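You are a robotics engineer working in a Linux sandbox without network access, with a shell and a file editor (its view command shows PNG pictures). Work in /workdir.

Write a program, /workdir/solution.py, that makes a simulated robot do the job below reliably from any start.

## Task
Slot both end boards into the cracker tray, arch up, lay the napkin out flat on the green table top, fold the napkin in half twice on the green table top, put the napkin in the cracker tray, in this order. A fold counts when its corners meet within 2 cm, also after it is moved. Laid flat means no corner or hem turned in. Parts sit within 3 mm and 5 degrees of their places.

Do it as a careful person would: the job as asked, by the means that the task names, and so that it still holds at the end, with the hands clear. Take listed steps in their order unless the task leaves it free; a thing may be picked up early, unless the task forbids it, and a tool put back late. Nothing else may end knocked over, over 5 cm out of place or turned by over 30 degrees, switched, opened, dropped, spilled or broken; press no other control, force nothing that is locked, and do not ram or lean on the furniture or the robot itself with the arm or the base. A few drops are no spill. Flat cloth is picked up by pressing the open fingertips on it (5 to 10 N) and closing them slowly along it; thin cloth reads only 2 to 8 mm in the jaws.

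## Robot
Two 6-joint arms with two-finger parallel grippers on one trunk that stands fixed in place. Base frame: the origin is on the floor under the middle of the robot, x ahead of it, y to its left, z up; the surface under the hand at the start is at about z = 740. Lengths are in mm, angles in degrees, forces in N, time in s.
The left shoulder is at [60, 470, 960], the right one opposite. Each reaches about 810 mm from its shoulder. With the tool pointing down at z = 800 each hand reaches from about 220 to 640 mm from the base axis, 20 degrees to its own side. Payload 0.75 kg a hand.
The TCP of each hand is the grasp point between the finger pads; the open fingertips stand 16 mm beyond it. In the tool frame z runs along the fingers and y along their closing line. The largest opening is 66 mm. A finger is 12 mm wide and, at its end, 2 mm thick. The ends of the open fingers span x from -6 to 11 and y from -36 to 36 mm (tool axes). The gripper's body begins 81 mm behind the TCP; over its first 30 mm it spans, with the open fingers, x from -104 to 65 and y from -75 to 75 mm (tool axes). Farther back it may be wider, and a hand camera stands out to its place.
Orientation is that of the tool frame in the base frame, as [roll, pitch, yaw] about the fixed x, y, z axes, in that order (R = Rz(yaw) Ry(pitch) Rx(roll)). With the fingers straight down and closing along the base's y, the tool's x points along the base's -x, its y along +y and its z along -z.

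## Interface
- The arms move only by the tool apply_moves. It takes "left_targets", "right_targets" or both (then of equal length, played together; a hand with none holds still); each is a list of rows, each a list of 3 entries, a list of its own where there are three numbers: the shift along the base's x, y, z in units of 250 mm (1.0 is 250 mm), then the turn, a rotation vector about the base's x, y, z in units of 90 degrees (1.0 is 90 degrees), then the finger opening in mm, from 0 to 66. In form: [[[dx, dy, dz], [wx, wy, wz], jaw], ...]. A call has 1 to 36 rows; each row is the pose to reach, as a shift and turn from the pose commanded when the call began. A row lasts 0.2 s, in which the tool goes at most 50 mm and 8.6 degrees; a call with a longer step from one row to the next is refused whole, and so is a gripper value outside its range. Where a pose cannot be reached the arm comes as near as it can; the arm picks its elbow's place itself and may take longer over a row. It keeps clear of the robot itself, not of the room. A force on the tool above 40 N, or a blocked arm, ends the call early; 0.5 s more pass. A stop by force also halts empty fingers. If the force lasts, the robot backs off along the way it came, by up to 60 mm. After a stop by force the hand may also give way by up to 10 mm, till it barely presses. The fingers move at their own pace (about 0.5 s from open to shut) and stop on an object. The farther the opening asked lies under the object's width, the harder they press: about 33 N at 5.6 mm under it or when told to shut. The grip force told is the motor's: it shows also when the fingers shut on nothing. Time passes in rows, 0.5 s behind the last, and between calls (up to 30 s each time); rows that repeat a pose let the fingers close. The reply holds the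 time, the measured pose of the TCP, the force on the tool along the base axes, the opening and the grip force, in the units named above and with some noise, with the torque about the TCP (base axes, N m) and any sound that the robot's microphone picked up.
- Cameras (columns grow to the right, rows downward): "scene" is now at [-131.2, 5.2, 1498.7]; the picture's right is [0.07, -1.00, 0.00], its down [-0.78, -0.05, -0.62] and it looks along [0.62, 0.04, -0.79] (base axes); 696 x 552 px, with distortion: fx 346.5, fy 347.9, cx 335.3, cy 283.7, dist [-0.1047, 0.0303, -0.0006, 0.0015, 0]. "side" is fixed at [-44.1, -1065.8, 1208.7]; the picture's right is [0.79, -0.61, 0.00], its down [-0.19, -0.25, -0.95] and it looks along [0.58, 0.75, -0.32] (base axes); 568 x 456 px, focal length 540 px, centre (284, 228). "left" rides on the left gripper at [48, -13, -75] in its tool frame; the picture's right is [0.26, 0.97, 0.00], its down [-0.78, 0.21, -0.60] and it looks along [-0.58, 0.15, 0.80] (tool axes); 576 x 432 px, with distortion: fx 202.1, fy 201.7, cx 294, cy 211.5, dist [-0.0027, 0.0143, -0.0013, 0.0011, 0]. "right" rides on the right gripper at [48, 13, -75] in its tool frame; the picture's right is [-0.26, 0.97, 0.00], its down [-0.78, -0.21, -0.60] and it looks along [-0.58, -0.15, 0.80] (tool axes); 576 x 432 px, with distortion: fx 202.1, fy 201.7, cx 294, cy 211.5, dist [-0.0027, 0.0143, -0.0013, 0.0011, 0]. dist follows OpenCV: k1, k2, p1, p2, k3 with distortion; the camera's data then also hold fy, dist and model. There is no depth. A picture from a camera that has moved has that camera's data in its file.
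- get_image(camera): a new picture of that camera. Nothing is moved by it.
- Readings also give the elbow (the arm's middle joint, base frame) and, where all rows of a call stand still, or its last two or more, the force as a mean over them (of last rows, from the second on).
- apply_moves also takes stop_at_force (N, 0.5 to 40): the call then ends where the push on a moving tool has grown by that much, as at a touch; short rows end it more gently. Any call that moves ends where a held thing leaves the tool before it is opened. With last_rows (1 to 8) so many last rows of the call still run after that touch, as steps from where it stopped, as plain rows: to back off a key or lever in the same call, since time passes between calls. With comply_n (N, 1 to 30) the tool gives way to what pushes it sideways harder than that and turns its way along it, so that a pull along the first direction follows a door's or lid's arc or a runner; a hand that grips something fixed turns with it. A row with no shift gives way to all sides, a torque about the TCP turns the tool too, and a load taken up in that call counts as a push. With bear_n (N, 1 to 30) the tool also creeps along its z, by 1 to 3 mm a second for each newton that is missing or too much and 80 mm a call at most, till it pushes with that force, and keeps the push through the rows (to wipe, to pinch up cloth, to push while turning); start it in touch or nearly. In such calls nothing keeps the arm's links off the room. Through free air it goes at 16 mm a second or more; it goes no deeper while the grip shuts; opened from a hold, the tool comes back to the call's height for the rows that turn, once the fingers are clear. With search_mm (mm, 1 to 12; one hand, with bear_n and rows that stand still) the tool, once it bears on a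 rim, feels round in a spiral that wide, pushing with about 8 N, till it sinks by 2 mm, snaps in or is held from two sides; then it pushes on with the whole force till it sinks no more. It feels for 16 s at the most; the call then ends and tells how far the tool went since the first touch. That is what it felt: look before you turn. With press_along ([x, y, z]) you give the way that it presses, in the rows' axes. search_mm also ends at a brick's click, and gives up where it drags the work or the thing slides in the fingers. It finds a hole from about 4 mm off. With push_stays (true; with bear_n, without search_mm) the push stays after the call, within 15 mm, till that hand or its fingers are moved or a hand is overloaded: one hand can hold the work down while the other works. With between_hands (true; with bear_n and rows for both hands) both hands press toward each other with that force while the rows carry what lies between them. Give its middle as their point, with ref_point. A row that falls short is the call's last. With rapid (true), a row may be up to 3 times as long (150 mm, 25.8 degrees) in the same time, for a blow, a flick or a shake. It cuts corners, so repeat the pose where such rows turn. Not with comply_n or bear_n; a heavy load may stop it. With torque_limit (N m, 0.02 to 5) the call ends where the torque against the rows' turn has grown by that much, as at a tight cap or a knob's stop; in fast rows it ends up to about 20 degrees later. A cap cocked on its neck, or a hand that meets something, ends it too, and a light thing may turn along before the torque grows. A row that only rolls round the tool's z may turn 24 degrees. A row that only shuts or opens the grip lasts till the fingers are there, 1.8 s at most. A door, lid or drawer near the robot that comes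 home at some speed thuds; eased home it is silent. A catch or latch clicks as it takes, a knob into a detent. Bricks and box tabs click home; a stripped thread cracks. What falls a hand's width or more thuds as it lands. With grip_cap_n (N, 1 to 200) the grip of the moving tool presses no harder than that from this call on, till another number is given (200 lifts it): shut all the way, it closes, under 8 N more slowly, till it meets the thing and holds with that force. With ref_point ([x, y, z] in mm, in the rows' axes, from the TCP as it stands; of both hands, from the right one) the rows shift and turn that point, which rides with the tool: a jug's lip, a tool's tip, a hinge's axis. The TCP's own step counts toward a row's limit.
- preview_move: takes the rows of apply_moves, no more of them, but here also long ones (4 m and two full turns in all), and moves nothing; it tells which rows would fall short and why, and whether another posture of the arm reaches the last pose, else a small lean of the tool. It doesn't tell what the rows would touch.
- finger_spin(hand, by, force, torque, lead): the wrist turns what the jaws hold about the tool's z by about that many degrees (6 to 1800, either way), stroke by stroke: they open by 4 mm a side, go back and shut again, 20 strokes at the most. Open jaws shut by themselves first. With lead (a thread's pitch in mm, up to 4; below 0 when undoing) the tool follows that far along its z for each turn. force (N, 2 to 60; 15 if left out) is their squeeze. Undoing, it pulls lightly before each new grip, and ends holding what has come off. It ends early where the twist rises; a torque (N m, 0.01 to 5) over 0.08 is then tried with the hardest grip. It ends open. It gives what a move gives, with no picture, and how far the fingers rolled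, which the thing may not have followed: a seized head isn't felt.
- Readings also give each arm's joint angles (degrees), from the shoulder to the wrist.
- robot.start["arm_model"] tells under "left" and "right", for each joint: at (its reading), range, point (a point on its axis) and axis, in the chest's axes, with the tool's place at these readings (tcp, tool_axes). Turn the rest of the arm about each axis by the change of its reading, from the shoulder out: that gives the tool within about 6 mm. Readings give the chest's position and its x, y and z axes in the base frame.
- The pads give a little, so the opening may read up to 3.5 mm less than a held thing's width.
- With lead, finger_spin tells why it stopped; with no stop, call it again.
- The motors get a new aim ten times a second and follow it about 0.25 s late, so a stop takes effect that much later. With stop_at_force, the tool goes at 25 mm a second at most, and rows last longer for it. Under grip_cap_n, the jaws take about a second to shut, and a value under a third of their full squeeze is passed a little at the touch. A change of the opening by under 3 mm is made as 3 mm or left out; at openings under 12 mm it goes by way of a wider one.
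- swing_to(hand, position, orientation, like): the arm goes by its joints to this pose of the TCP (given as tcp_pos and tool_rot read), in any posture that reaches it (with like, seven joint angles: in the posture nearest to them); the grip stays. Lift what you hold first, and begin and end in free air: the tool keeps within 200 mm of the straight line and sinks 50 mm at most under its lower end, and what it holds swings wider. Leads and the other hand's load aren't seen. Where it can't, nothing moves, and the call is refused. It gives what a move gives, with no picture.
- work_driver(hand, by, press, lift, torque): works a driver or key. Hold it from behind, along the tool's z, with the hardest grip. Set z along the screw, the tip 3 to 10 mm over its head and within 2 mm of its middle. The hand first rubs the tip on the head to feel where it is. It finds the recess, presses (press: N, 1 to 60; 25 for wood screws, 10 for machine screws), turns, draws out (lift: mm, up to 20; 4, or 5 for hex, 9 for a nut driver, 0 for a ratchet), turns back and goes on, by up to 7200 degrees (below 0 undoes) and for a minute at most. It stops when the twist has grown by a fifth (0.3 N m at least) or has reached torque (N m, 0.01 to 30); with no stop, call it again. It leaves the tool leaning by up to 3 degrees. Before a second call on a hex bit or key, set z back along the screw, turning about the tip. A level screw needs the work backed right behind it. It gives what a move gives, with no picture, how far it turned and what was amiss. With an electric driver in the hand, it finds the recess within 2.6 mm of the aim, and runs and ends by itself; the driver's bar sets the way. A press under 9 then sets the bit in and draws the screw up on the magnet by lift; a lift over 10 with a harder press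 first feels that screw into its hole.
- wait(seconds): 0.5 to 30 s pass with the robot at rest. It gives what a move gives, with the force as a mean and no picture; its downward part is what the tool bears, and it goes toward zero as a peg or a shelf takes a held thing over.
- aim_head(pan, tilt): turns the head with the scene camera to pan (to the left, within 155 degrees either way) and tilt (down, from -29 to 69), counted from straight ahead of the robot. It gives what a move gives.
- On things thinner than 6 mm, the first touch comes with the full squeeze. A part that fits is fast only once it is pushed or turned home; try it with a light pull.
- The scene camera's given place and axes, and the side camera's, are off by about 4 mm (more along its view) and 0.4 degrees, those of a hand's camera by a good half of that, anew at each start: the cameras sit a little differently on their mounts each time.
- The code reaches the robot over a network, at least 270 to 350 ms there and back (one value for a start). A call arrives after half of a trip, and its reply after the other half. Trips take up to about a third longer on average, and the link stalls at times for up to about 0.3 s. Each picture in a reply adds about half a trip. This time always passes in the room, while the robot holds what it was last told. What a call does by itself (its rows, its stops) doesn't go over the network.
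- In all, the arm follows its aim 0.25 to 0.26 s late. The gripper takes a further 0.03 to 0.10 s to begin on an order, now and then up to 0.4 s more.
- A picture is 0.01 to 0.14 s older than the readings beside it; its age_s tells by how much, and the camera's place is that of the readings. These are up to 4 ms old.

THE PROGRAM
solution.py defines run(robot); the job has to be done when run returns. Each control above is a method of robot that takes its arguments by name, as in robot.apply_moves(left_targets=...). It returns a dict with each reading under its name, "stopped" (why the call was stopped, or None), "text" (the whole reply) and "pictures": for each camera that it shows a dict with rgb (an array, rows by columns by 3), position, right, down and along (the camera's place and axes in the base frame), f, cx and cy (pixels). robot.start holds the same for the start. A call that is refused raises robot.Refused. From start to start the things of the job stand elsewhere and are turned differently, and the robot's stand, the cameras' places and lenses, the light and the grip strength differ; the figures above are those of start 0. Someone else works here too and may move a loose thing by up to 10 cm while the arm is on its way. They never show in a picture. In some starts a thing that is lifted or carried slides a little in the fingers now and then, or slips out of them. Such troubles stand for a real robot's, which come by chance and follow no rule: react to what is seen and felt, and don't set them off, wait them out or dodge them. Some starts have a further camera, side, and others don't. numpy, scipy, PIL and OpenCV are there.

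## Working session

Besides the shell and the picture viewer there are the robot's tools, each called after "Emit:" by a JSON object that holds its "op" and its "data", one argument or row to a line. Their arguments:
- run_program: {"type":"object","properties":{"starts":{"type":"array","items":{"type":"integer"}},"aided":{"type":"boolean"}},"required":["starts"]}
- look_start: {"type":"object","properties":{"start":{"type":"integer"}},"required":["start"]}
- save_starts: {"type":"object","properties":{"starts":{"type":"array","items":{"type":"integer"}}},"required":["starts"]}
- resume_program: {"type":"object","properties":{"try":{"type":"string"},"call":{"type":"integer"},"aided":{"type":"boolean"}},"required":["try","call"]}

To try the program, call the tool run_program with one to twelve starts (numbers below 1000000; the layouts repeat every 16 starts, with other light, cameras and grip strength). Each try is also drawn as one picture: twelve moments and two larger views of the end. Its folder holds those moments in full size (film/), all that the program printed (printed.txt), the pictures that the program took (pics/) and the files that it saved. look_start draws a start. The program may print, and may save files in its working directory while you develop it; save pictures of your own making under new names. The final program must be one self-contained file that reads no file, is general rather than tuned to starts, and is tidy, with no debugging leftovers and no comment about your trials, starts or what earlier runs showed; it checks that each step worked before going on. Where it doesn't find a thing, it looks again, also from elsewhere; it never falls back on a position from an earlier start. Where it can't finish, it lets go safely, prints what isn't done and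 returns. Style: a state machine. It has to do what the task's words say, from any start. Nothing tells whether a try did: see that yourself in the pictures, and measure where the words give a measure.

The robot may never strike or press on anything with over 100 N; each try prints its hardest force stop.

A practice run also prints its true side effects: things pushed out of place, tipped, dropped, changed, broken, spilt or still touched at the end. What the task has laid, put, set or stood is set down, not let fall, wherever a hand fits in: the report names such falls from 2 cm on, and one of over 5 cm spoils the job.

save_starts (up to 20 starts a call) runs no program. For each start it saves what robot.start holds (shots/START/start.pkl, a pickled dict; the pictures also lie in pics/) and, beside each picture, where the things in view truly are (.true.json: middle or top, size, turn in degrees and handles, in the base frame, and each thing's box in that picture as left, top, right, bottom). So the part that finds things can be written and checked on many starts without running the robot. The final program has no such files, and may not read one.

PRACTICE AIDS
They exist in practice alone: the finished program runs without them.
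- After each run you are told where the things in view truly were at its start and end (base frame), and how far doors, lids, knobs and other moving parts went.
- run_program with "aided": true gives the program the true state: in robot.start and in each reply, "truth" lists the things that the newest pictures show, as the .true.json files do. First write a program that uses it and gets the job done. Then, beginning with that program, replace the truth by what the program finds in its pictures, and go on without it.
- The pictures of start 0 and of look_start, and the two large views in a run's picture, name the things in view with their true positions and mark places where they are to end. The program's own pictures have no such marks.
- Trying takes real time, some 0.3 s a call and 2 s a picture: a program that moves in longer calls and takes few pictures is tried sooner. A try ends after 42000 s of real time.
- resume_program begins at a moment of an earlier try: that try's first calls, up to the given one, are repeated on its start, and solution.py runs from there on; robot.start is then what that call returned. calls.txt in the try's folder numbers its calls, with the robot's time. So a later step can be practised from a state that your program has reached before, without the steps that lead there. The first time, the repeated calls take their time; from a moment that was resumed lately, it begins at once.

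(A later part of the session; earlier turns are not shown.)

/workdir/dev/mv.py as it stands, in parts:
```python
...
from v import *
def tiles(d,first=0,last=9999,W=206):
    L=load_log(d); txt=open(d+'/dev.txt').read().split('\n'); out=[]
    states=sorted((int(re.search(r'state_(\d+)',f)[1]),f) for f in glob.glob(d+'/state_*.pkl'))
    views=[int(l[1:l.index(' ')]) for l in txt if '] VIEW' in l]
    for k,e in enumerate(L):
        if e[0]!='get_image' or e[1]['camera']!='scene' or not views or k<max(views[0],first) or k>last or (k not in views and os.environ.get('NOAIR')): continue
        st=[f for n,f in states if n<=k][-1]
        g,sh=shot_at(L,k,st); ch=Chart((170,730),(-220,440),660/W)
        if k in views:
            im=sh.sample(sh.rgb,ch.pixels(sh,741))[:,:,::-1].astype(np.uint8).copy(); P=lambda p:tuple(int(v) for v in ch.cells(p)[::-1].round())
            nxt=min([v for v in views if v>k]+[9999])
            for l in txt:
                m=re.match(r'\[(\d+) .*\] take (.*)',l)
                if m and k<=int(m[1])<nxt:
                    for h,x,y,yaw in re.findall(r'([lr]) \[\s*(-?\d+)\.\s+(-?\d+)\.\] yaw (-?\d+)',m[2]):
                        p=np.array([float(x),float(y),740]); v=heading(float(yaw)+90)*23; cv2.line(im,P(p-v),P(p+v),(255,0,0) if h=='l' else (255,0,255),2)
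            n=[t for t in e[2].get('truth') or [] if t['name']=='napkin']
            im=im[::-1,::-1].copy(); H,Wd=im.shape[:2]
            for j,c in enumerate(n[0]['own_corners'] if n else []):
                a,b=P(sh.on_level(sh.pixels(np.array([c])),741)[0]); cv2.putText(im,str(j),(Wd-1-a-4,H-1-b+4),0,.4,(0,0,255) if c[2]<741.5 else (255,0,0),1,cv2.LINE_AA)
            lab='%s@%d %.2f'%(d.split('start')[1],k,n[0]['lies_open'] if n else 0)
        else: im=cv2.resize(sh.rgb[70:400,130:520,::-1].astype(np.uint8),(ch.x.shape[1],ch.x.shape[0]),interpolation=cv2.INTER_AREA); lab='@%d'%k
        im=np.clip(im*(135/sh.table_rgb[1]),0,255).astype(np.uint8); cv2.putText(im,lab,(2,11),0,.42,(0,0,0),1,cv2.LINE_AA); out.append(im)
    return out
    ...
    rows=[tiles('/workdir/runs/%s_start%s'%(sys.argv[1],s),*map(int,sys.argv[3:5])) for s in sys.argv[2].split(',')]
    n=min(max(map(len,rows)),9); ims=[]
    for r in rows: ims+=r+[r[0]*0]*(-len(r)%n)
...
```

Emit:
{"op": "run_program", "data": {
  "starts": [0,2,3,4,5,7,8,9,10,11,13,15],
  "aided": true
}}

```text
start 0: the program ran to its end; ended at 308 s after 104 calls; force stops 0; side effects: none; picture: runs/026_start0/film.png
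truly, at the start (base frame, mm): cracker tray middle [418.0, -350.0, 761.0], turned -8.0 degrees; end board middle [612.0, -293.0, 775.0], turned -100.0 degrees; end board middle [655.0, -301.0, 775.0], turned -100.0 degrees; napkin middle [425.0, 376.0, 759.0], its own corners [[376.0, 390.0, 740.0], [350.0, 308.0, 741.0], [526.0, 376.0, 741.0], [437.0, 501.0, 741.0]], 28% lying open; green table top top [595.0, 40.0, 740.0], turned -90.0 degrees; cracker tray top [418.0, -350.0, 748.0], turned -8.0 degrees; pineapple pulp bundle middle [365.0, -740.0, 763.0], turned -90.0 degrees; small saucer middle [365.0, -740.0, 748.0], turned -90.0 degrees; juice glass middle [345.0, -855.0, 765.0], turned -90.0 degrees; wooden piston middle [400.0, -635.0, 763.0], turned -90.0 degrees; perforated sleeve middle [535.0, -665.0, 775.0], turned -90.0 degrees; juice pan middle [519.0, -815.0, 753.0], turned -90.0 degrees; press frame middle [472.0, -1040.0, 858.0], turned -90.0 degrees
truly, at the end (base frame, mm): cracker tray middle [418.0, -351.0, 761.0], turned -8.0 degrees; end board middle [612.0, -293.0, 775.0], turned -100.0 degrees; end board middle [655.0, -301.0, 775.0], turned -100.0 degrees; napkin middle [367.0, -254.0, 766.0], its own corners [[353.0, -172.0, 741.0], [297.0, -189.0, 763.0], [393.0, -409.0, 758.0], [375.0, -220.0, 750.0]], 24% lying open; green table top top [595.0, 40.0, 740.0], turned -90.0 degrees; cracker tray top [418.0, -351.0, 748.0], turned -8.0 degrees; wooden piston middle [400.0, -635.0, 763.0], turned -90.0 degrees; pineapple pulp bundle middle [365.0, -740.0, 763.0], turned -90.0 degrees; small saucer middle [365.0, -740.0, 748.0], turned -90.0 degrees; perforated sleeve middle [535.0, -665.0, 775.0], turned -90.0 degrees
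dhh*ffTi ) (375,-220,10) top 61 open 0.24 d [ 54  63  85 190 240 241]
calls 104 sim 307 real 2161

start 2: the program ran to its end; ended at 587 s after 206 calls; force stops 0; side effects: none; picture: runs/026_start2/film.png
truly, at the start (base frame, mm): cracker tray middle [420.0, -344.0, 761.0], turned 176.0 degrees; end board middle [635.0, -310.0, 775.0], turned -120.0 degrees; end board middle [673.0, -332.0, 775.0], turned -120.0 degrees; napkin middle [454.0, 333.0, 758.0], its own corners [[426.0, 385.0, 741.0], [341.0, 343.0, 741.0], [533.0, 252.0, 741.0], [528.0, 413.0, 743.0]], 29% lying open; green table top top [595.0, 40.0, 740.0], turned -90.0 degrees; cracker tray top [420.0, -344.0, 748.0], turned 176.0 degrees; pineapple pulp bundle middle [365.0, -740.0, 763.0], turned -90.0 degrees; small saucer middle [365.0, -740.0, 748.0], turned -90.0 degrees; juice glass middle [345.0, -855.0, 765.0], turned -90.0 degrees; wooden piston middle [400.0, -635.0, 763.0], turned -90.0 degrees; perforated sleeve middle [535.0, -665.0, 775.0], turned -90.0 degrees; juice pan middle [519.0, -815.0, 753.0], turned -90.0 degrees
truly, at the end (base frame, mm): cracker tray middle [420.0, -344.0, 761.0], turned 176.0 degrees; end board middle [635.0, -310.0, 775.0], turned -120.0 degrees; end board middle [673.0, -332.0, 775.0], turned -120.0 degrees; napkin middle [373.0, -244.0, 759.0], its own corners [[395.0, -125.0, 741.0], [317.0, -265.0, 755.0], [493.0, -432.0, 750.0], [339.0, -158.0, 777.0]], 33% lying open; green table top top [595.0, 40.0, 740.0], turned -90.0 degrees; cracker tray top [420.0, -344.0, 748.0], turned 176.0 degrees; wooden piston middle [400.0, -635.0, 763.0], turned -90.0 degrees; pineapple pulp bundle middle [365.0, -740.0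, 763.0], turned -90.0 degrees; small saucer middle [365.0, -740.0, 748.0], turned -90.0 degrees; perforated sleeve middle [535.0, -665.0, 775.0], turned -90.0 degrees
dhhmmhhmmhmmffTi ) (339,-158,37) top 55 open 0.33 d [ 74 111 161 243 315 322]
calls 206 sim 586 real 3535

start 3: the program ran to its end; ended at 447 s after 150 calls; force stops 0; side effects: none; picture: runs/026_start3/film.png
truly, at the start (base frame, mm): cracker tray middle [424.0, -257.0, 761.0], turned -95.0 degrees; end board middle [646.0, -157.0, 775.0], turned -86.0 degrees; end board middle [690.0, -154.0, 775.0], turned -86.0 degrees; napkin middle [503.0, 403.0, 756.0], its own corners [[456.0, 439.0, 740.0], [428.0, 330.0, 741.0], [617.0, 362.0, 741.0], [582.0, 530.0, 741.0]], 32% lying open; green table top top [595.0, 90.0, 740.0], turned -90.0 degrees; cracker tray top [424.0, -257.0, 748.0], turned -95.0 degrees; pineapple pulp bundle middle [365.0, -690.0, 763.0], turned -90.0 degrees; juice glass middle [345.0, -805.0, 765.0], turned -90.0 degrees; small saucer middle [365.0, -690.0, 748.0], turned -90.0 degrees; juice pan middle [519.0, -765.0, 753.0], turned -90.0 degrees; perforated sleeve middle [535.0, -615.0, 775.0], turned -90.0 degrees; wooden piston middle [400.0, -585.0, 763.0], turned -90.0 degrees; press frame middle [472.0, -990.0, 858.0], turned -90.0 degrees
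truly, at the end (base frame, mm): cracker tray middle [425.0, -256.0, 761.0], turned -95.0 degrees; end board middle [646.0, -157.0, 775.0], turned -86.0 degrees; end board middle [690.0, -154.0, 775.0], turned -86.0 degrees; napkin middle [367.0, -299.0, 768.0], its own corners [[368.0, -187.0, 749.0], [330.0, -391.0, 744.0], [508.0, -243.0, 749.0], [382.0, -297.0, 750.0]], 27% lying open; green table top top [595.0, 90.0, 740.0], turned -90.0 degrees; cracker tray top [425.0, -256.0, 748.0], turned -95.0 degrees; wooden piston middle [400.0, -585.0, 763.0], turned -90.0 degrees; pineapple pulp bundle middle [365.0, -690.0, 763.0], turned -90.0 degrees; small saucer middle [365.0, -690.0, 748.0], turned -90.0 degrees; perforated sleeve middle [535.0, -615.0, 775.0], turned -90.0 degrees; juice glass middle [345.0, -805.0, 765.0], turned -90.0 degrees
dh!mhmhmmh*ffTi ) (382,-297,10) top 72 open 0.27 d [108 111 137 151 208 232]
calls 150 sim 446 real 2923

start 4: the program ran to its end; ended at 312 s after 107 calls; force stops 0; side effects: none; picture: runs/026_start4/film.png
truly, at the start (base frame, mm): cracker tray middle [351.0, -256.0, 761.0], turned -87.0 degrees; end board middle [565.0, -134.0, 775.0], turned -111.0 degrees; end board middle [606.0, -149.0, 775.0], turned -111.0 degrees; napkin middle [397.0, 352.0, 759.0], its own corners [[378.0, 427.0, 741.0], [302.0, 354.0, 741.0], [480.0, 277.0, 741.0], [510.0, 408.0, 741.0]], 26% lying open; green table top top [545.0, 90.0, 740.0], turned -90.0 degrees; cracker tray top [351.0, -256.0, 748.0], turned -87.0 degrees; pineapple pulp bundle middle [315.0, -690.0, 763.0], turned -90.0 degrees; small saucer middle [315.0, -690.0, 748.0], turned -90.0 degrees; wooden piston middle [350.0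, -585.0, 763.0], turned -90.0 degrees; perforated sleeve middle [485.0, -615.0, 775.0], turned -90.0 degrees; juice glass middle [295.0, -805.0, 765.0], turned -90.0 degrees; juice pan middle [469.0, -765.0, 753.0], turned -90.0 degrees; press frame middle [422.0, -990.0, 858.0], turned -90.0 degrees
truly, at the end (base frame, mm): cracker tray middle [351.0, -256.0, 761.0], turned -87.0 degrees; end board middle [565.0, -134.0, 775.0], turned -111.0 degrees; end board middle [606.0, -149.0, 775.0], turned -111.0 degrees; napkin middle [306.0, -204.0, 762.0], its own corners [[337.0, -98.0, 741.0], [250.0, -164.0, 757.0], [434.0, -324.0, 750.0], [421.0, -317.0, 749.0]], 36% lying open; green table top top [545.0, 90.0, 740.0], turned -90.0 degrees; cracker tray top [351.0, -256.0, 748.0], turned -87.0 degrees; wooden piston middle [350.0, -585.0, 763.0], turned -90.0 degrees; pineapple pulp bundle middle [315.0, -690.0, 763.0], turned -90.0 degrees; small saucer middle [315.0, -690.0, 748.0], turned -90.0 degrees; perforated sleeve middle [485.0, -615.0, 775.0], turned -90.0 degrees; juice glass middle [295.0, -805.0, 765.0], turned -90.0 degrees
dh!mhffTi 0) (421,-317,9) top 65 open 0.36 d [ 15 110 230 235 244 246]
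calls 107 sim 311 real 2188

start 5: the program ran to its end; ended at 380 s after 131 calls; force stops 0; side effects: none; picture: runs/026_start5/film.png
truly, at the start (base frame, mm): cracker tray middle [412.0, -325.0, 761.0], turned -97.0 degrees; end board middle [634.0, -233.0, 775.0], turned -101.0 degrees; end board middle [677.0, -242.0, 775.0], turned -101.0 degrees; napkin middle [461.0, 363.0, 758.0], its own corners [[439.0, 423.0, 741.0], [358.0, 369.0, 744.0], [551.0, 301.0, 741.0], [537.0, 446.0, 741.0]], 24% lying open; green table top top [595.0, 40.0, 740.0], turned -90.0 degrees; cracker tray top [412.0, -325.0, 748.0], turned -97.0 degrees; pineapple pulp bundle middle [365.0, -740.0, 763.0], turned -90.0 degrees; small saucer middle [365.0, -740.0, 748.0], turned -90.0 degrees; wooden piston middle [400.0, -635.0, 763.0], turned -90.0 degrees; juice glass middle [345.0, -855.0, 765.0], turned -90.0 degrees; perforated sleeve middle [535.0, -665.0, 775.0], turned -90.0 degrees; juice pan middle [519.0, -815.0, 753.0], turned -90.0 degrees; press frame middle [472.0, -1040.0, 858.0], turned -90.0 degrees
truly, at the end (base frame, mm): cracker tray middle [412.0, -325.0, 761.0], turned -97.0 degrees; end board middle [634.0, -233.0, 775.0], turned -101.0 degrees; end board middle [677.0, -242.0, 775.0], turned -101.0 degrees; napkin middle [388.0, -267.0, 766.0], its own corners [[329.0, -189.0, 741.0], [254.0, -203.0, 771.0], [468.0, -436.0, 749.0], [462.0, -387.0, 749.0]], 35% lying open; green table top top [595.0, 40.0, 740.0], turned -90.0 degrees; cracker tray top [412.0, -325.0, 748.0], turned -97.0 degrees; wooden piston middle [400.0, -635.0, 763.0], turned -90.0 degrees; pineapple pulp bundle middle [365.0, -740.0, 763.0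], turned -90.0 degrees; small saucer middle [365.0, -740.0, 748.0], turned -90.0 degrees; perforated sleeve middle [535.0, -665.0, 775.0], turned -90.0 degrees
dhmmhmffTi 9) (462,-387,9) top 78 open 0.35 d [ 49  82 239 279 284 317]
calls 131 sim 379 real 2460

start 7: the program ran to its end; ended at 229 s after 83 calls; force stops 0; side effects: party napkin is still touched; picture: runs/026_start7/film.png
truly, at the start (base frame, mm): cracker tray middle [462.0, -347.0, 761.0], turned 92.0 degrees; end board middle [663.0, -233.0, 775.0], turned -81.0 degrees; end board middle [706.0, -226.0, 775.0], turned -81.0 degrees; napkin middle [449.0, 323.0, 758.0], its own corners [[412.0, 355.0, 741.0], [344.0, 309.0, 742.0], [527.0, 256.0, 741.0], [544.0, 413.0, 741.0]], 28% lying open; green table top top [645.0, 40.0, 740.0], turned -90.0 degrees; cracker tray top [462.0, -347.0, 748.0], turned 92.0 degrees; pineapple pulp bundle middle [415.0, -740.0, 763.0], turned -90.0 degrees; small saucer middle [415.0, -740.0, 748.0], turned -90.0 degrees; juice glass middle [395.0, -855.0, 765.0], turned -90.0 degrees; wooden piston middle [450.0, -635.0, 763.0], turned -90.0 degrees; perforated sleeve middle [585.0, -665.0, 775.0], turned -90.0 degrees; juice pan middle [569.0, -815.0, 753.0], turned -90.0 degrees
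truly, at the end (base frame, mm): cracker tray middle [462.0, -347.0, 761.0], turned 92.0 degrees; end board middle [663.0, -233.0, 775.0], turned -81.0 degrees; end board middle [706.0, -226.0, 775.0], turned -81.0 degrees; napkin middle [458.0, 39.0, 745.0], its own corners [[605.0, 187.0, 749.0], [330.0, 202.0, 744.0], [279.0, -112.0, 732.0], [524.0, -3.0, 741.0]], 75% lying open; green table top top [645.0, 40.0, 740.0], turned -90.0 degrees; cracker tray top [462.0, -347.0, 748.0], turned 92.0 degrees; board rack middle [684.0, -230.0, 749.0], turned -81.0 degrees; leaflet middle [779.0, 115.0, 873.0], turned -91.0 degrees
dhh!h!h ,-8) (524,-3,1) top 26 open 0.75 d [207 268 275 282 318 443]
calls 83 sim 228 real 1711

start 8: the program ran to its end; ended at 488 s after 168 calls; force stops 0; side effects: none; picture: runs/026_start8/film.png
truly, at the start (base frame, mm): cracker tray middle [374.0, -252.0, 761.0], turned -87.0 degrees; end board middle [619.0, -223.0, 775.0], turned -91.0 degrees; end board middle [663.0, -223.0, 775.0], turned -91.0 degrees; napkin middle [382.0, 425.0, 758.0], its own corners [[342.0, 457.0, 741.0], [292.0, 379.0, 748.0], [485.0, 420.0, 741.0], [444.0, 556.0, 741.0]], 27% lying open; green table top top [545.0, 90.0, 740.0], turned -90.0 degrees; cracker tray top [374.0, -252.0, 748.0], turned -87.0 degrees; pineapple pulp bundle middle [315.0, -690.0, 763.0], turned -90.0 degrees; small saucer middle [315.0, -690.0, 748.0], turned -90.0 degrees; juice glass middle [295.0, -805.0, 765.0], turned -90.0 degrees; perforated sleeve middle [485.0, -615.0, 775.0], turned -90.0 degrees; wooden piston middle [350.0, -585.0, 763.0], turned -90.0 degrees; leaflet middle [739.0, 182.0, 873.0], turned -85.0 degrees; juice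 pan middle [469.0, -765.0, 753.0], turned -90.0 degrees; press frame middle [422.0, -990.0, 858.0], turned -90.0 degrees
truly, at the end (base frame, mm): cracker tray middle [374.0, -252.0, 761.0], turned -87.0 degrees; end board middle [619.0, -223.0, 775.0], turned -91.0 degrees; end board middle [663.0, -223.0, 775.0], turned -91.0 degrees; napkin middle [315.0, -125.0, 768.0], its own corners [[304.0, -110.0, 751.0], [342.0, 47.0, 743.0], [359.0, -127.0, 753.0], [375.0, -287.0, 749.0]], 31% lying open; green table top top [545.0, 90.0, 740.0], turned -90.0 degrees; cracker tray top [374.0, -252.0, 748.0], turned -87.0 degrees; board rack middle [641.0, -223.0, 749.0], turned -91.0 degrees; wooden piston middle [350.0, -585.0, 763.0], turned -90.0 degrees; perforated sleeve middle [485.0, -615.0, 775.0], turned -90.0 degrees; pineapple pulp bundle middle [315.0, -690.0, 763.0], turned -90.0 degrees; small saucer middle [315.0, -690.0, 748.0], turned -90.0 degrees
dhh!hhhm*ffT! 3) (375,-287,9) top 78 open 0.31 d [ 58 161 162 175 191 336]
calls 168 sim 488 real 3518

start 9: the program ran to its end; ended at 229 s after 83 calls; force stops 0; side effects: party napkin is still touched; picture: runs/026_start9/film.png
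truly, at the start (base frame, mm): cracker tray middle [362.0, -301.0, 761.0], turned -89.0 degrees; end board middle [583.0, -216.0, 775.0], turned -77.0 degrees; end board middle [626.0, -206.0, 775.0], turned -77.0 degrees; napkin middle [403.0, 327.0, 756.0], its own corners [[345.0, 357.0, 740.0], [303.0, 263.0, 741.0], [500.0, 318.0, 741.0], [441.0, 462.0, 741.0]], 33% lying open; green table top top [545.0, 40.0, 740.0], turned -90.0 degrees; cracker tray top [362.0, -301.0, 748.0], turned -89.0 degrees; pineapple pulp bundle middle [315.0, -740.0, 763.0], turned -90.0 degrees; small saucer middle [315.0, -740.0, 748.0], turned -90.0 degrees; wooden piston middle [350.0, -635.0, 763.0], turned -90.0 degrees; juice glass middle [295.0, -855.0, 765.0], turned -90.0 degrees; perforated sleeve middle [485.0, -665.0, 775.0], turned -90.0 degrees; juice pan middle [469.0, -815.0, 753.0], turned -90.0 degrees; press frame middle [422.0, -1040.0, 858.0], turned -90.0 degrees
truly, at the end (base frame, mm): cracker tray middle [362.0, -301.0, 761.0], turned -89.0 degrees; end board middle [583.0, -216.0, 775.0], turned -77.0 degrees; end board middle [626.0, -206.0, 775.0], turned -77.0 degrees; napkin middle [425.0, 91.0, 744.0], its own corners [[299.0, 265.0, 741.0], [305.0, -79.0, 741.0], [539.0, -59.0, 766.0], [538.0, 249.0, 741.0]], 78% lying open; green table top top [545.0, 40.0, 740.0], turned -90.0 degrees; cracker tray top [362.0, -301.0, 748.0], turned -89.0 degrees; board rack middle [605.0, -211.0, 749.0], turned -77.0 degrees; leaflet middle [786.0, 54.0, 873.0], turned -87.0 degrees
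dh!hh!h 26) (538,249,1) top 31 open 0.78 d [236 240 309 344 402 404]
calls 83 sim 229 real 1708

start 10: the program ran to its end; ended at 311 s after 113 calls; force stops 0; side effects: none; picture: runs/026_start10/film.png
truly, at the start (base frame, mm): cracker tray middle [358.0, -330.0, 761.0], turned -94.0 degrees; end board middle [549.0, -142.0, 775.0], turned -101.0 degrees; end board middle [592.0, -151.0, 775.0], turned -101.0 degrees; napkin middle [368.0, 307.0, 759.0], its own corners [[337.0, 347.0, 741.0], [260.0, 296.0, 741.0], [458.0, 227.0, 741.0], [481.0, 399.0, 762.0]], 30% lying open; green table top top [545.0, 40.0, 740.0], turned -90.0 degrees; cracker tray top [358.0, -330.0, 748.0], turned -94.0 degrees; pineapple pulp bundle middle [315.0, -740.0, 763.0], turned -90.0 degrees; small saucer middle [315.0, -740.0, 748.0], turned -90.0 degrees; wooden piston middle [350.0, -635.0, 763.0], turned -90.0 degrees; perforated sleeve middle [485.0, -665.0, 775.0], turned -90.0 degrees; juice glass middle [295.0, -855.0, 765.0], turned -90.0 degrees; juice pan middle [469.0, -815.0, 753.0], turned -90.0 degrees; leaflet middle [734.0, 78.0, 873.0], turned -91.0 degrees; press frame middle [422.0, -1040.0, 858.0], turned -90.0 degrees
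truly, at the end (base frame, mm): cracker tray middle [358.0, -330.0, 761.0], turned -94.0 degrees; end board middle [549.0, -142.0, 775.0], turned -101.0 degrees; end board middle [592.0, -151.0, 775.0], turned -101.0 degrees; napkin middle [397.0, 33.0, 742.0], its own corners [[320.0, 214.0, 741.0], [311.0, -132.0, 741.0], [330.0, -144.0, 741.0], [322.0, 200.0, 741.0]], 50% lying open; green table top top [545.0, 40.0, 740.0], turned -90.0 degrees; cracker tray top [358.0, -330.0, 748.0], turned -94.0 degrees; wooden piston middle [350.0, -635.0, 763.0], turned -90.0 degrees; pineapple pulp bundle middle [315.0, -740.0, 763.0], turned -90.0 degrees; perforated sleeve middle [485.0, -665.0, 775.0], turned -90.0 degrees; small saucer middle [315.0, -740.0, 748.0], turned -90.0 degrees
dh!hmmh*ff! ,1) (322,200,1) top 23 open 0.50 d [ 14  22 332 344 346 358]
calls 113 sim 310 real 2170

start 11: the program ran to its end; ended at 431 s after 147 calls; force stops 0; side effects: none; picture: runs/026_start11/film.png
truly, at the start (base frame, mm): cracker tray middle [400.0, -270.0, 761.0], turned -93.0 degrees; end board middle [621.0, -233.0, 775.0], turned -120.0 degrees; end board middle [659.0, -255.0, 775.0], turned -120.0 degrees; napkin middle [452.0, 397.0, 756.0], its own corners [[399.0, 450.0, 740.0], [340.0, 369.0, 744.0], [544.0, 354.0, 741.0], [484.0, 511.0, 741.0]], 33% lying open; green table top top [595.0, 90.0, 740.0], turned -90.0 degrees; cracker tray top [400.0, -270.0, 748.0], turned -93.0 degrees; pineapple pulp bundle middle [365.0, -690.0, 763.0], turned -90.0 degrees; small saucer middle [365.0, -690.0, 748.0], turned -90.0 degrees; juice glass middle [345.0, -805.0, 765.0], turned -90.0 degrees; wooden piston middle [400.0, -585.0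, 763.0], turned -90.0 degrees; perforated sleeve middle [535.0, -615.0, 775.0], turned -90.0 degrees; juice pan middle [519.0, -765.0, 753.0], turned -90.0 degrees; press frame middle [472.0, -990.0, 858.0], turned -90.0 degrees
truly, at the end (base frame, mm): cracker tray middle [401.0, -271.0, 761.0], turned -93.0 degrees; end board middle [621.0, -233.0, 775.0], turned -120.0 degrees; end board middle [659.0, -255.0, 775.0], turned -120.0 degrees; napkin middle [345.0, -156.0, 762.0], its own corners [[406.0, -51.0, 741.0], [364.0, -114.0, 745.0], [464.0, -304.0, 749.0], [333.0, -33.0, 764.0]], 29% lying open; green table top top [595.0, 90.0, 740.0], turned -90.0 degrees; cracker tray top [401.0, -271.0, 748.0], turned -93.0 degrees; wooden piston middle [400.0, -585.0, 763.0], turned -90.0 degrees; pineapple pulp bundle middle [365.0, -690.0, 763.0], turned -90.0 degrees; small saucer middle [365.0, -690.0, 748.0], turned -90.0 degrees; perforated sleeve middle [535.0, -615.0, 775.0], turned -90.0 degrees; juice glass middle [345.0, -805.0, 765.0], turned -90.0 degrees
dhhmm!!mh*ffTi 9) (333,-33,24) top 60 open 0.29 d [ 76  79  89 215 260 301]
calls 147 sim 430 real 2701

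start 13: the program ran to its end; ended at 478 s after 167 calls; force stops 0; side effects: none; picture: runs/026_start13/film.png
truly, at the start (base frame, mm): cracker tray middle [363.0, -240.0, 761.0], turned -93.0 degrees; end board middle [573.0, -130.0, 775.0], turned -118.0 degrees; end board middle [612.0, -151.0, 775.0], turned -118.0 degrees; napkin middle [368.0, 427.0, 761.0], its own corners [[323.0, 471.0, 741.0], [273.0, 386.0, 748.0], [477.0, 423.0, 741.0], [433.0, 533.0, 741.0]], 24% lying open; green table top top [545.0, 90.0, 740.0], turned -90.0 degrees; cracker tray top [363.0, -240.0, 748.0], turned -93.0 degrees; pineapple pulp bundle middle [315.0, -690.0, 763.0], turned -90.0 degrees; small saucer middle [315.0, -690.0, 748.0], turned -90.0 degrees; wooden piston middle [350.0, -585.0, 763.0], turned -90.0 degrees; perforated sleeve middle [485.0, -615.0, 775.0], turned -90.0 degrees; juice glass middle [295.0, -805.0, 765.0], turned -90.0 degrees; juice pan middle [469.0, -765.0, 753.0], turned -90.0 degrees; press frame middle [422.0, -990.0, 858.0], turned -90.0 degrees
truly, at the end (base frame, mm): cracker tray middle [363.0, -240.0, 761.0], turned -93.0 degrees; end board middle [573.0, -130.0, 775.0], turned -118.0 degrees; end board middle [612.0, -151.0, 775.0], turned -118.0 degrees; napkin middle [322.0, -140.0, 766.0], its own corners [[357.0, -114.0, 773.0], [360.0, -2.0, 745.0], [266.0, -100.0, 758.0], [401.0, -334.0, 749.0]], 41% lying open; green table top top [545.0, 90.0, 740.0], turned -90.0 degrees; cracker tray top [363.0, -240.0, 748.0], turned -93.0 degrees; wooden piston middle [350.0, -585.0, 763.0], turned -90.0 degrees; pineapple pulp bundle middle [315.0, -690.0, 763.0], turned -90.0 degrees; small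 saucer middle [315.0, -690.0, 748.0], turned -90.0 degrees; perforated sleeve middle [485.0, -615.0, 775.0], turned -90.0 degrees; juice glass middle [295.0, -805.0, 765.0], turned -90.0 degrees
dh!hmmhhmmffTi 8) (401,-334,9) top 70 open 0.41 d [ 93 115 136 226 270 335]
calls 167 sim 477 real 3105

start 15: the program ran to its end; ended at 327 s after 111 calls; force stops 0; side effects: none; picture: runs/026_start15/film.png
truly, at the start (base frame, mm): cracker tray middle [360.0, -174.0, 761.0], turned -93.0 degrees; end board middle [586.0, -141.0, 775.0], turned -76.0 degrees; end board middle [628.0, -130.0, 775.0], turned -76.0 degrees; napkin middle [422.0, 405.0, 757.0], its own corners [[385.0, 452.0, 741.0], [315.0, 373.0, 741.0], [524.0, 367.0, 741.0], [532.0, 508.0, 745.0]], 30% lying open; green table top top [545.0, 90.0, 740.0], turned -90.0 degrees; cracker tray top [360.0, -174.0, 748.0], turned -93.0 degrees; pineapple pulp bundle middle [315.0, -690.0, 763.0], turned -90.0 degrees; perforated sleeve middle [485.0, -615.0, 775.0], turned -90.0 degrees; small saucer middle [315.0, -690.0, 748.0], turned -90.0 degrees; wooden piston middle [350.0, -585.0, 763.0], turned -90.0 degrees; juice glass middle [295.0, -805.0, 765.0], turned -90.0 degrees; juice pan middle [469.0, -765.0, 753.0], turned -90.0 degrees; press frame middle [422.0, -990.0, 858.0], turned -90.0 degrees
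truly, at the end (base frame, mm): cracker tray middle [360.0, -174.0, 761.0], turned -93.0 degrees; end board middle [586.0, -141.0, 775.0], turned -76.0 degrees; end board middle [628.0, -130.0, 775.0], turned -76.0 degrees; napkin middle [359.0, 165.0, 744.0], its own corners [[263.0, 310.0, 743.0], [468.0, 341.0, 741.0], [545.0, 24.0, 750.0], [221.0, 4.0, 764.0]], 85% lying open; green table top top [545.0, 90.0, 740.0], turned -90.0 degrees; cracker tray top [360.0, -174.0, 748.0], turned -93.0 degrees; wooden piston middle [350.0, -585.0, 763.0], turned -90.0 degrees; pineapple pulp bundle middle [315.0, -690.0, 763.0], turned -90.0 degrees; small saucer middle [315.0, -690.0, 748.0], turned -90.0 degrees; perforated sleeve middle [485.0, -615.0, 775.0], turned -90.0 degrees; juice glass middle [295.0, -805.0, 765.0], turned -90.0 degrees
dhhhh!!h ,10) (221,4,24) top 30 open 0.85 d [207 310 325 326 402 418]
calls 111 sim 326 real 2378
```

```bash
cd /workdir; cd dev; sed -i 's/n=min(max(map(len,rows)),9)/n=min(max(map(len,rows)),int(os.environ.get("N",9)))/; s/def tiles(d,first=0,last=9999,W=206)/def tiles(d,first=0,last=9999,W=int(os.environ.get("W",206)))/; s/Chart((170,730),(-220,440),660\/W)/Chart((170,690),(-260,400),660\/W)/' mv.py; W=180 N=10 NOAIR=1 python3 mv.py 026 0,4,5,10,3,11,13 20
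```

```text
(no output)
```

View /workdir/v/a.png

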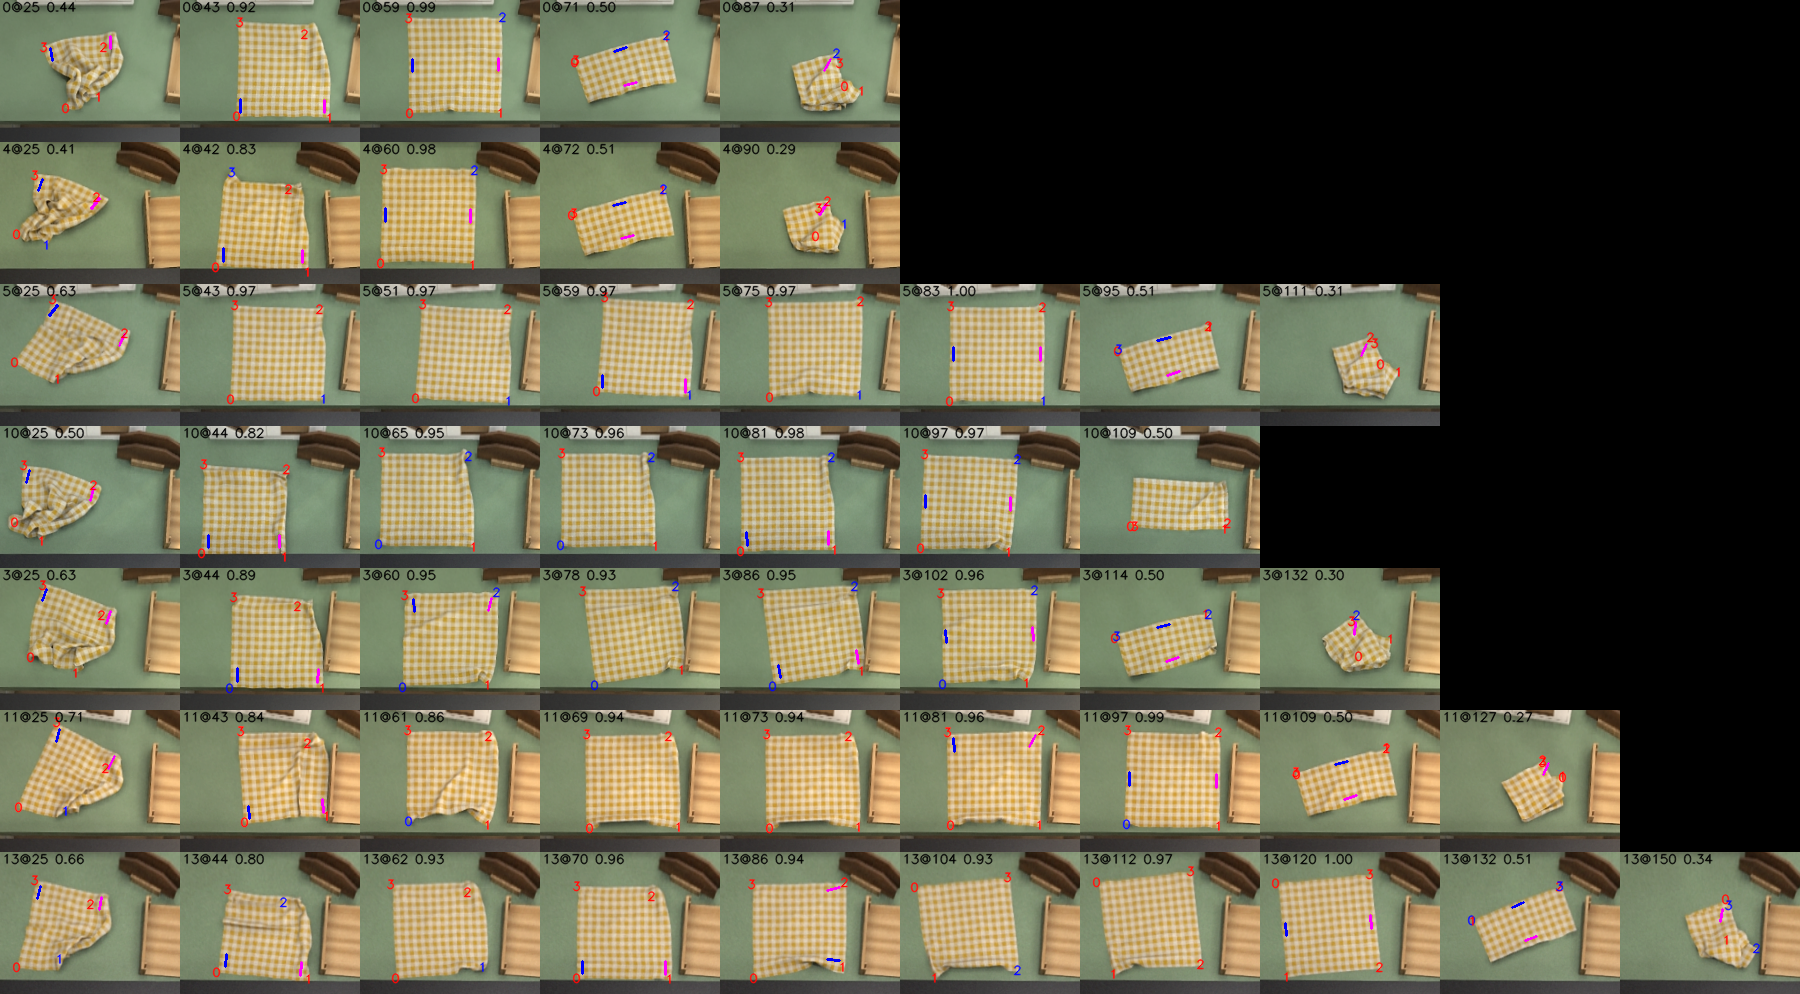

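```bash
cd /workdir; wc -l src/*.py dev/*.py
```

```text
   122 src/a_geom.py
   286 src/b_fit.py
   241 src/c_robot.py
   204 src/d_survey.py
   192 src/e_reach.py
   210 src/f_boards.py
   124 src/g_cloth.py
   323 src/h_plans.py
   121 src/i_hands.py
   213 src/j_job.py
    50 dev/base0.py
    74 dev/common.py
     9 dev/dry.py
    31 dev/dummy.py
    34 dev/e1.py
    26 dev/e10.py
    22 dev/e11.py
     2 dev/e12.py
     3 dev/e13.py
    16 dev/e14.py
    12 dev/e15.py
    18 dev/e16.py
    30 dev/e17.py
    61 dev/e2.py
    23 dev/e3.py
    12 dev/e4.py
    10 dev/e5.py
    10 dev/e6.py
    22 dev/e7.py
    13 dev/e8.py
    11 dev/e9.py
    49 dev/harness.py
     9 dev/m.py
     7 dev/m2.py
    18 dev/models0.py
    31 dev/mv.py
    29 dev/t1.py
     8 dev/t10.py
    15 dev/t11.py
    16 dev/t12.py
    13 dev/t13.py
     9 dev/t14.py
    15 dev/t15.py
    13 dev/t16.py
    14 dev/t17.py
     8 dev/t18.py
    15 dev/t19.py
    16 dev/t2.py
    12 dev/t20.py
     9 dev/t21.py
    11 dev/t22.py
    40 dev/t23.py
     7 dev/t24.py
    10 dev/t25.py
     9 dev/t26.py
     6 dev/t27.py
     4 dev/t28.py
     9 dev/t29.py
    14 dev/t3.py
    14 dev/t30.py
     8 dev/t31.py
     8 dev/t32.py
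    19 dev/t33.py
    16 dev/t34.py
    13 dev/t35.py
    16 dev/t36.py
    20 dev/t37.py
    15 dev/t38.py
     8 dev/t39.py
    21 dev/t4.py
    15 dev/t40.py
    17 dev/t5.py
    41 dev/t6.py
    35 dev/t7.py
    44 dev/t8.py
    12 dev/t9.py
    70 dev/trace.py
     6 dev/tx.py
    20 dev/u.py
    54 dev/v.py
  3413 total
```

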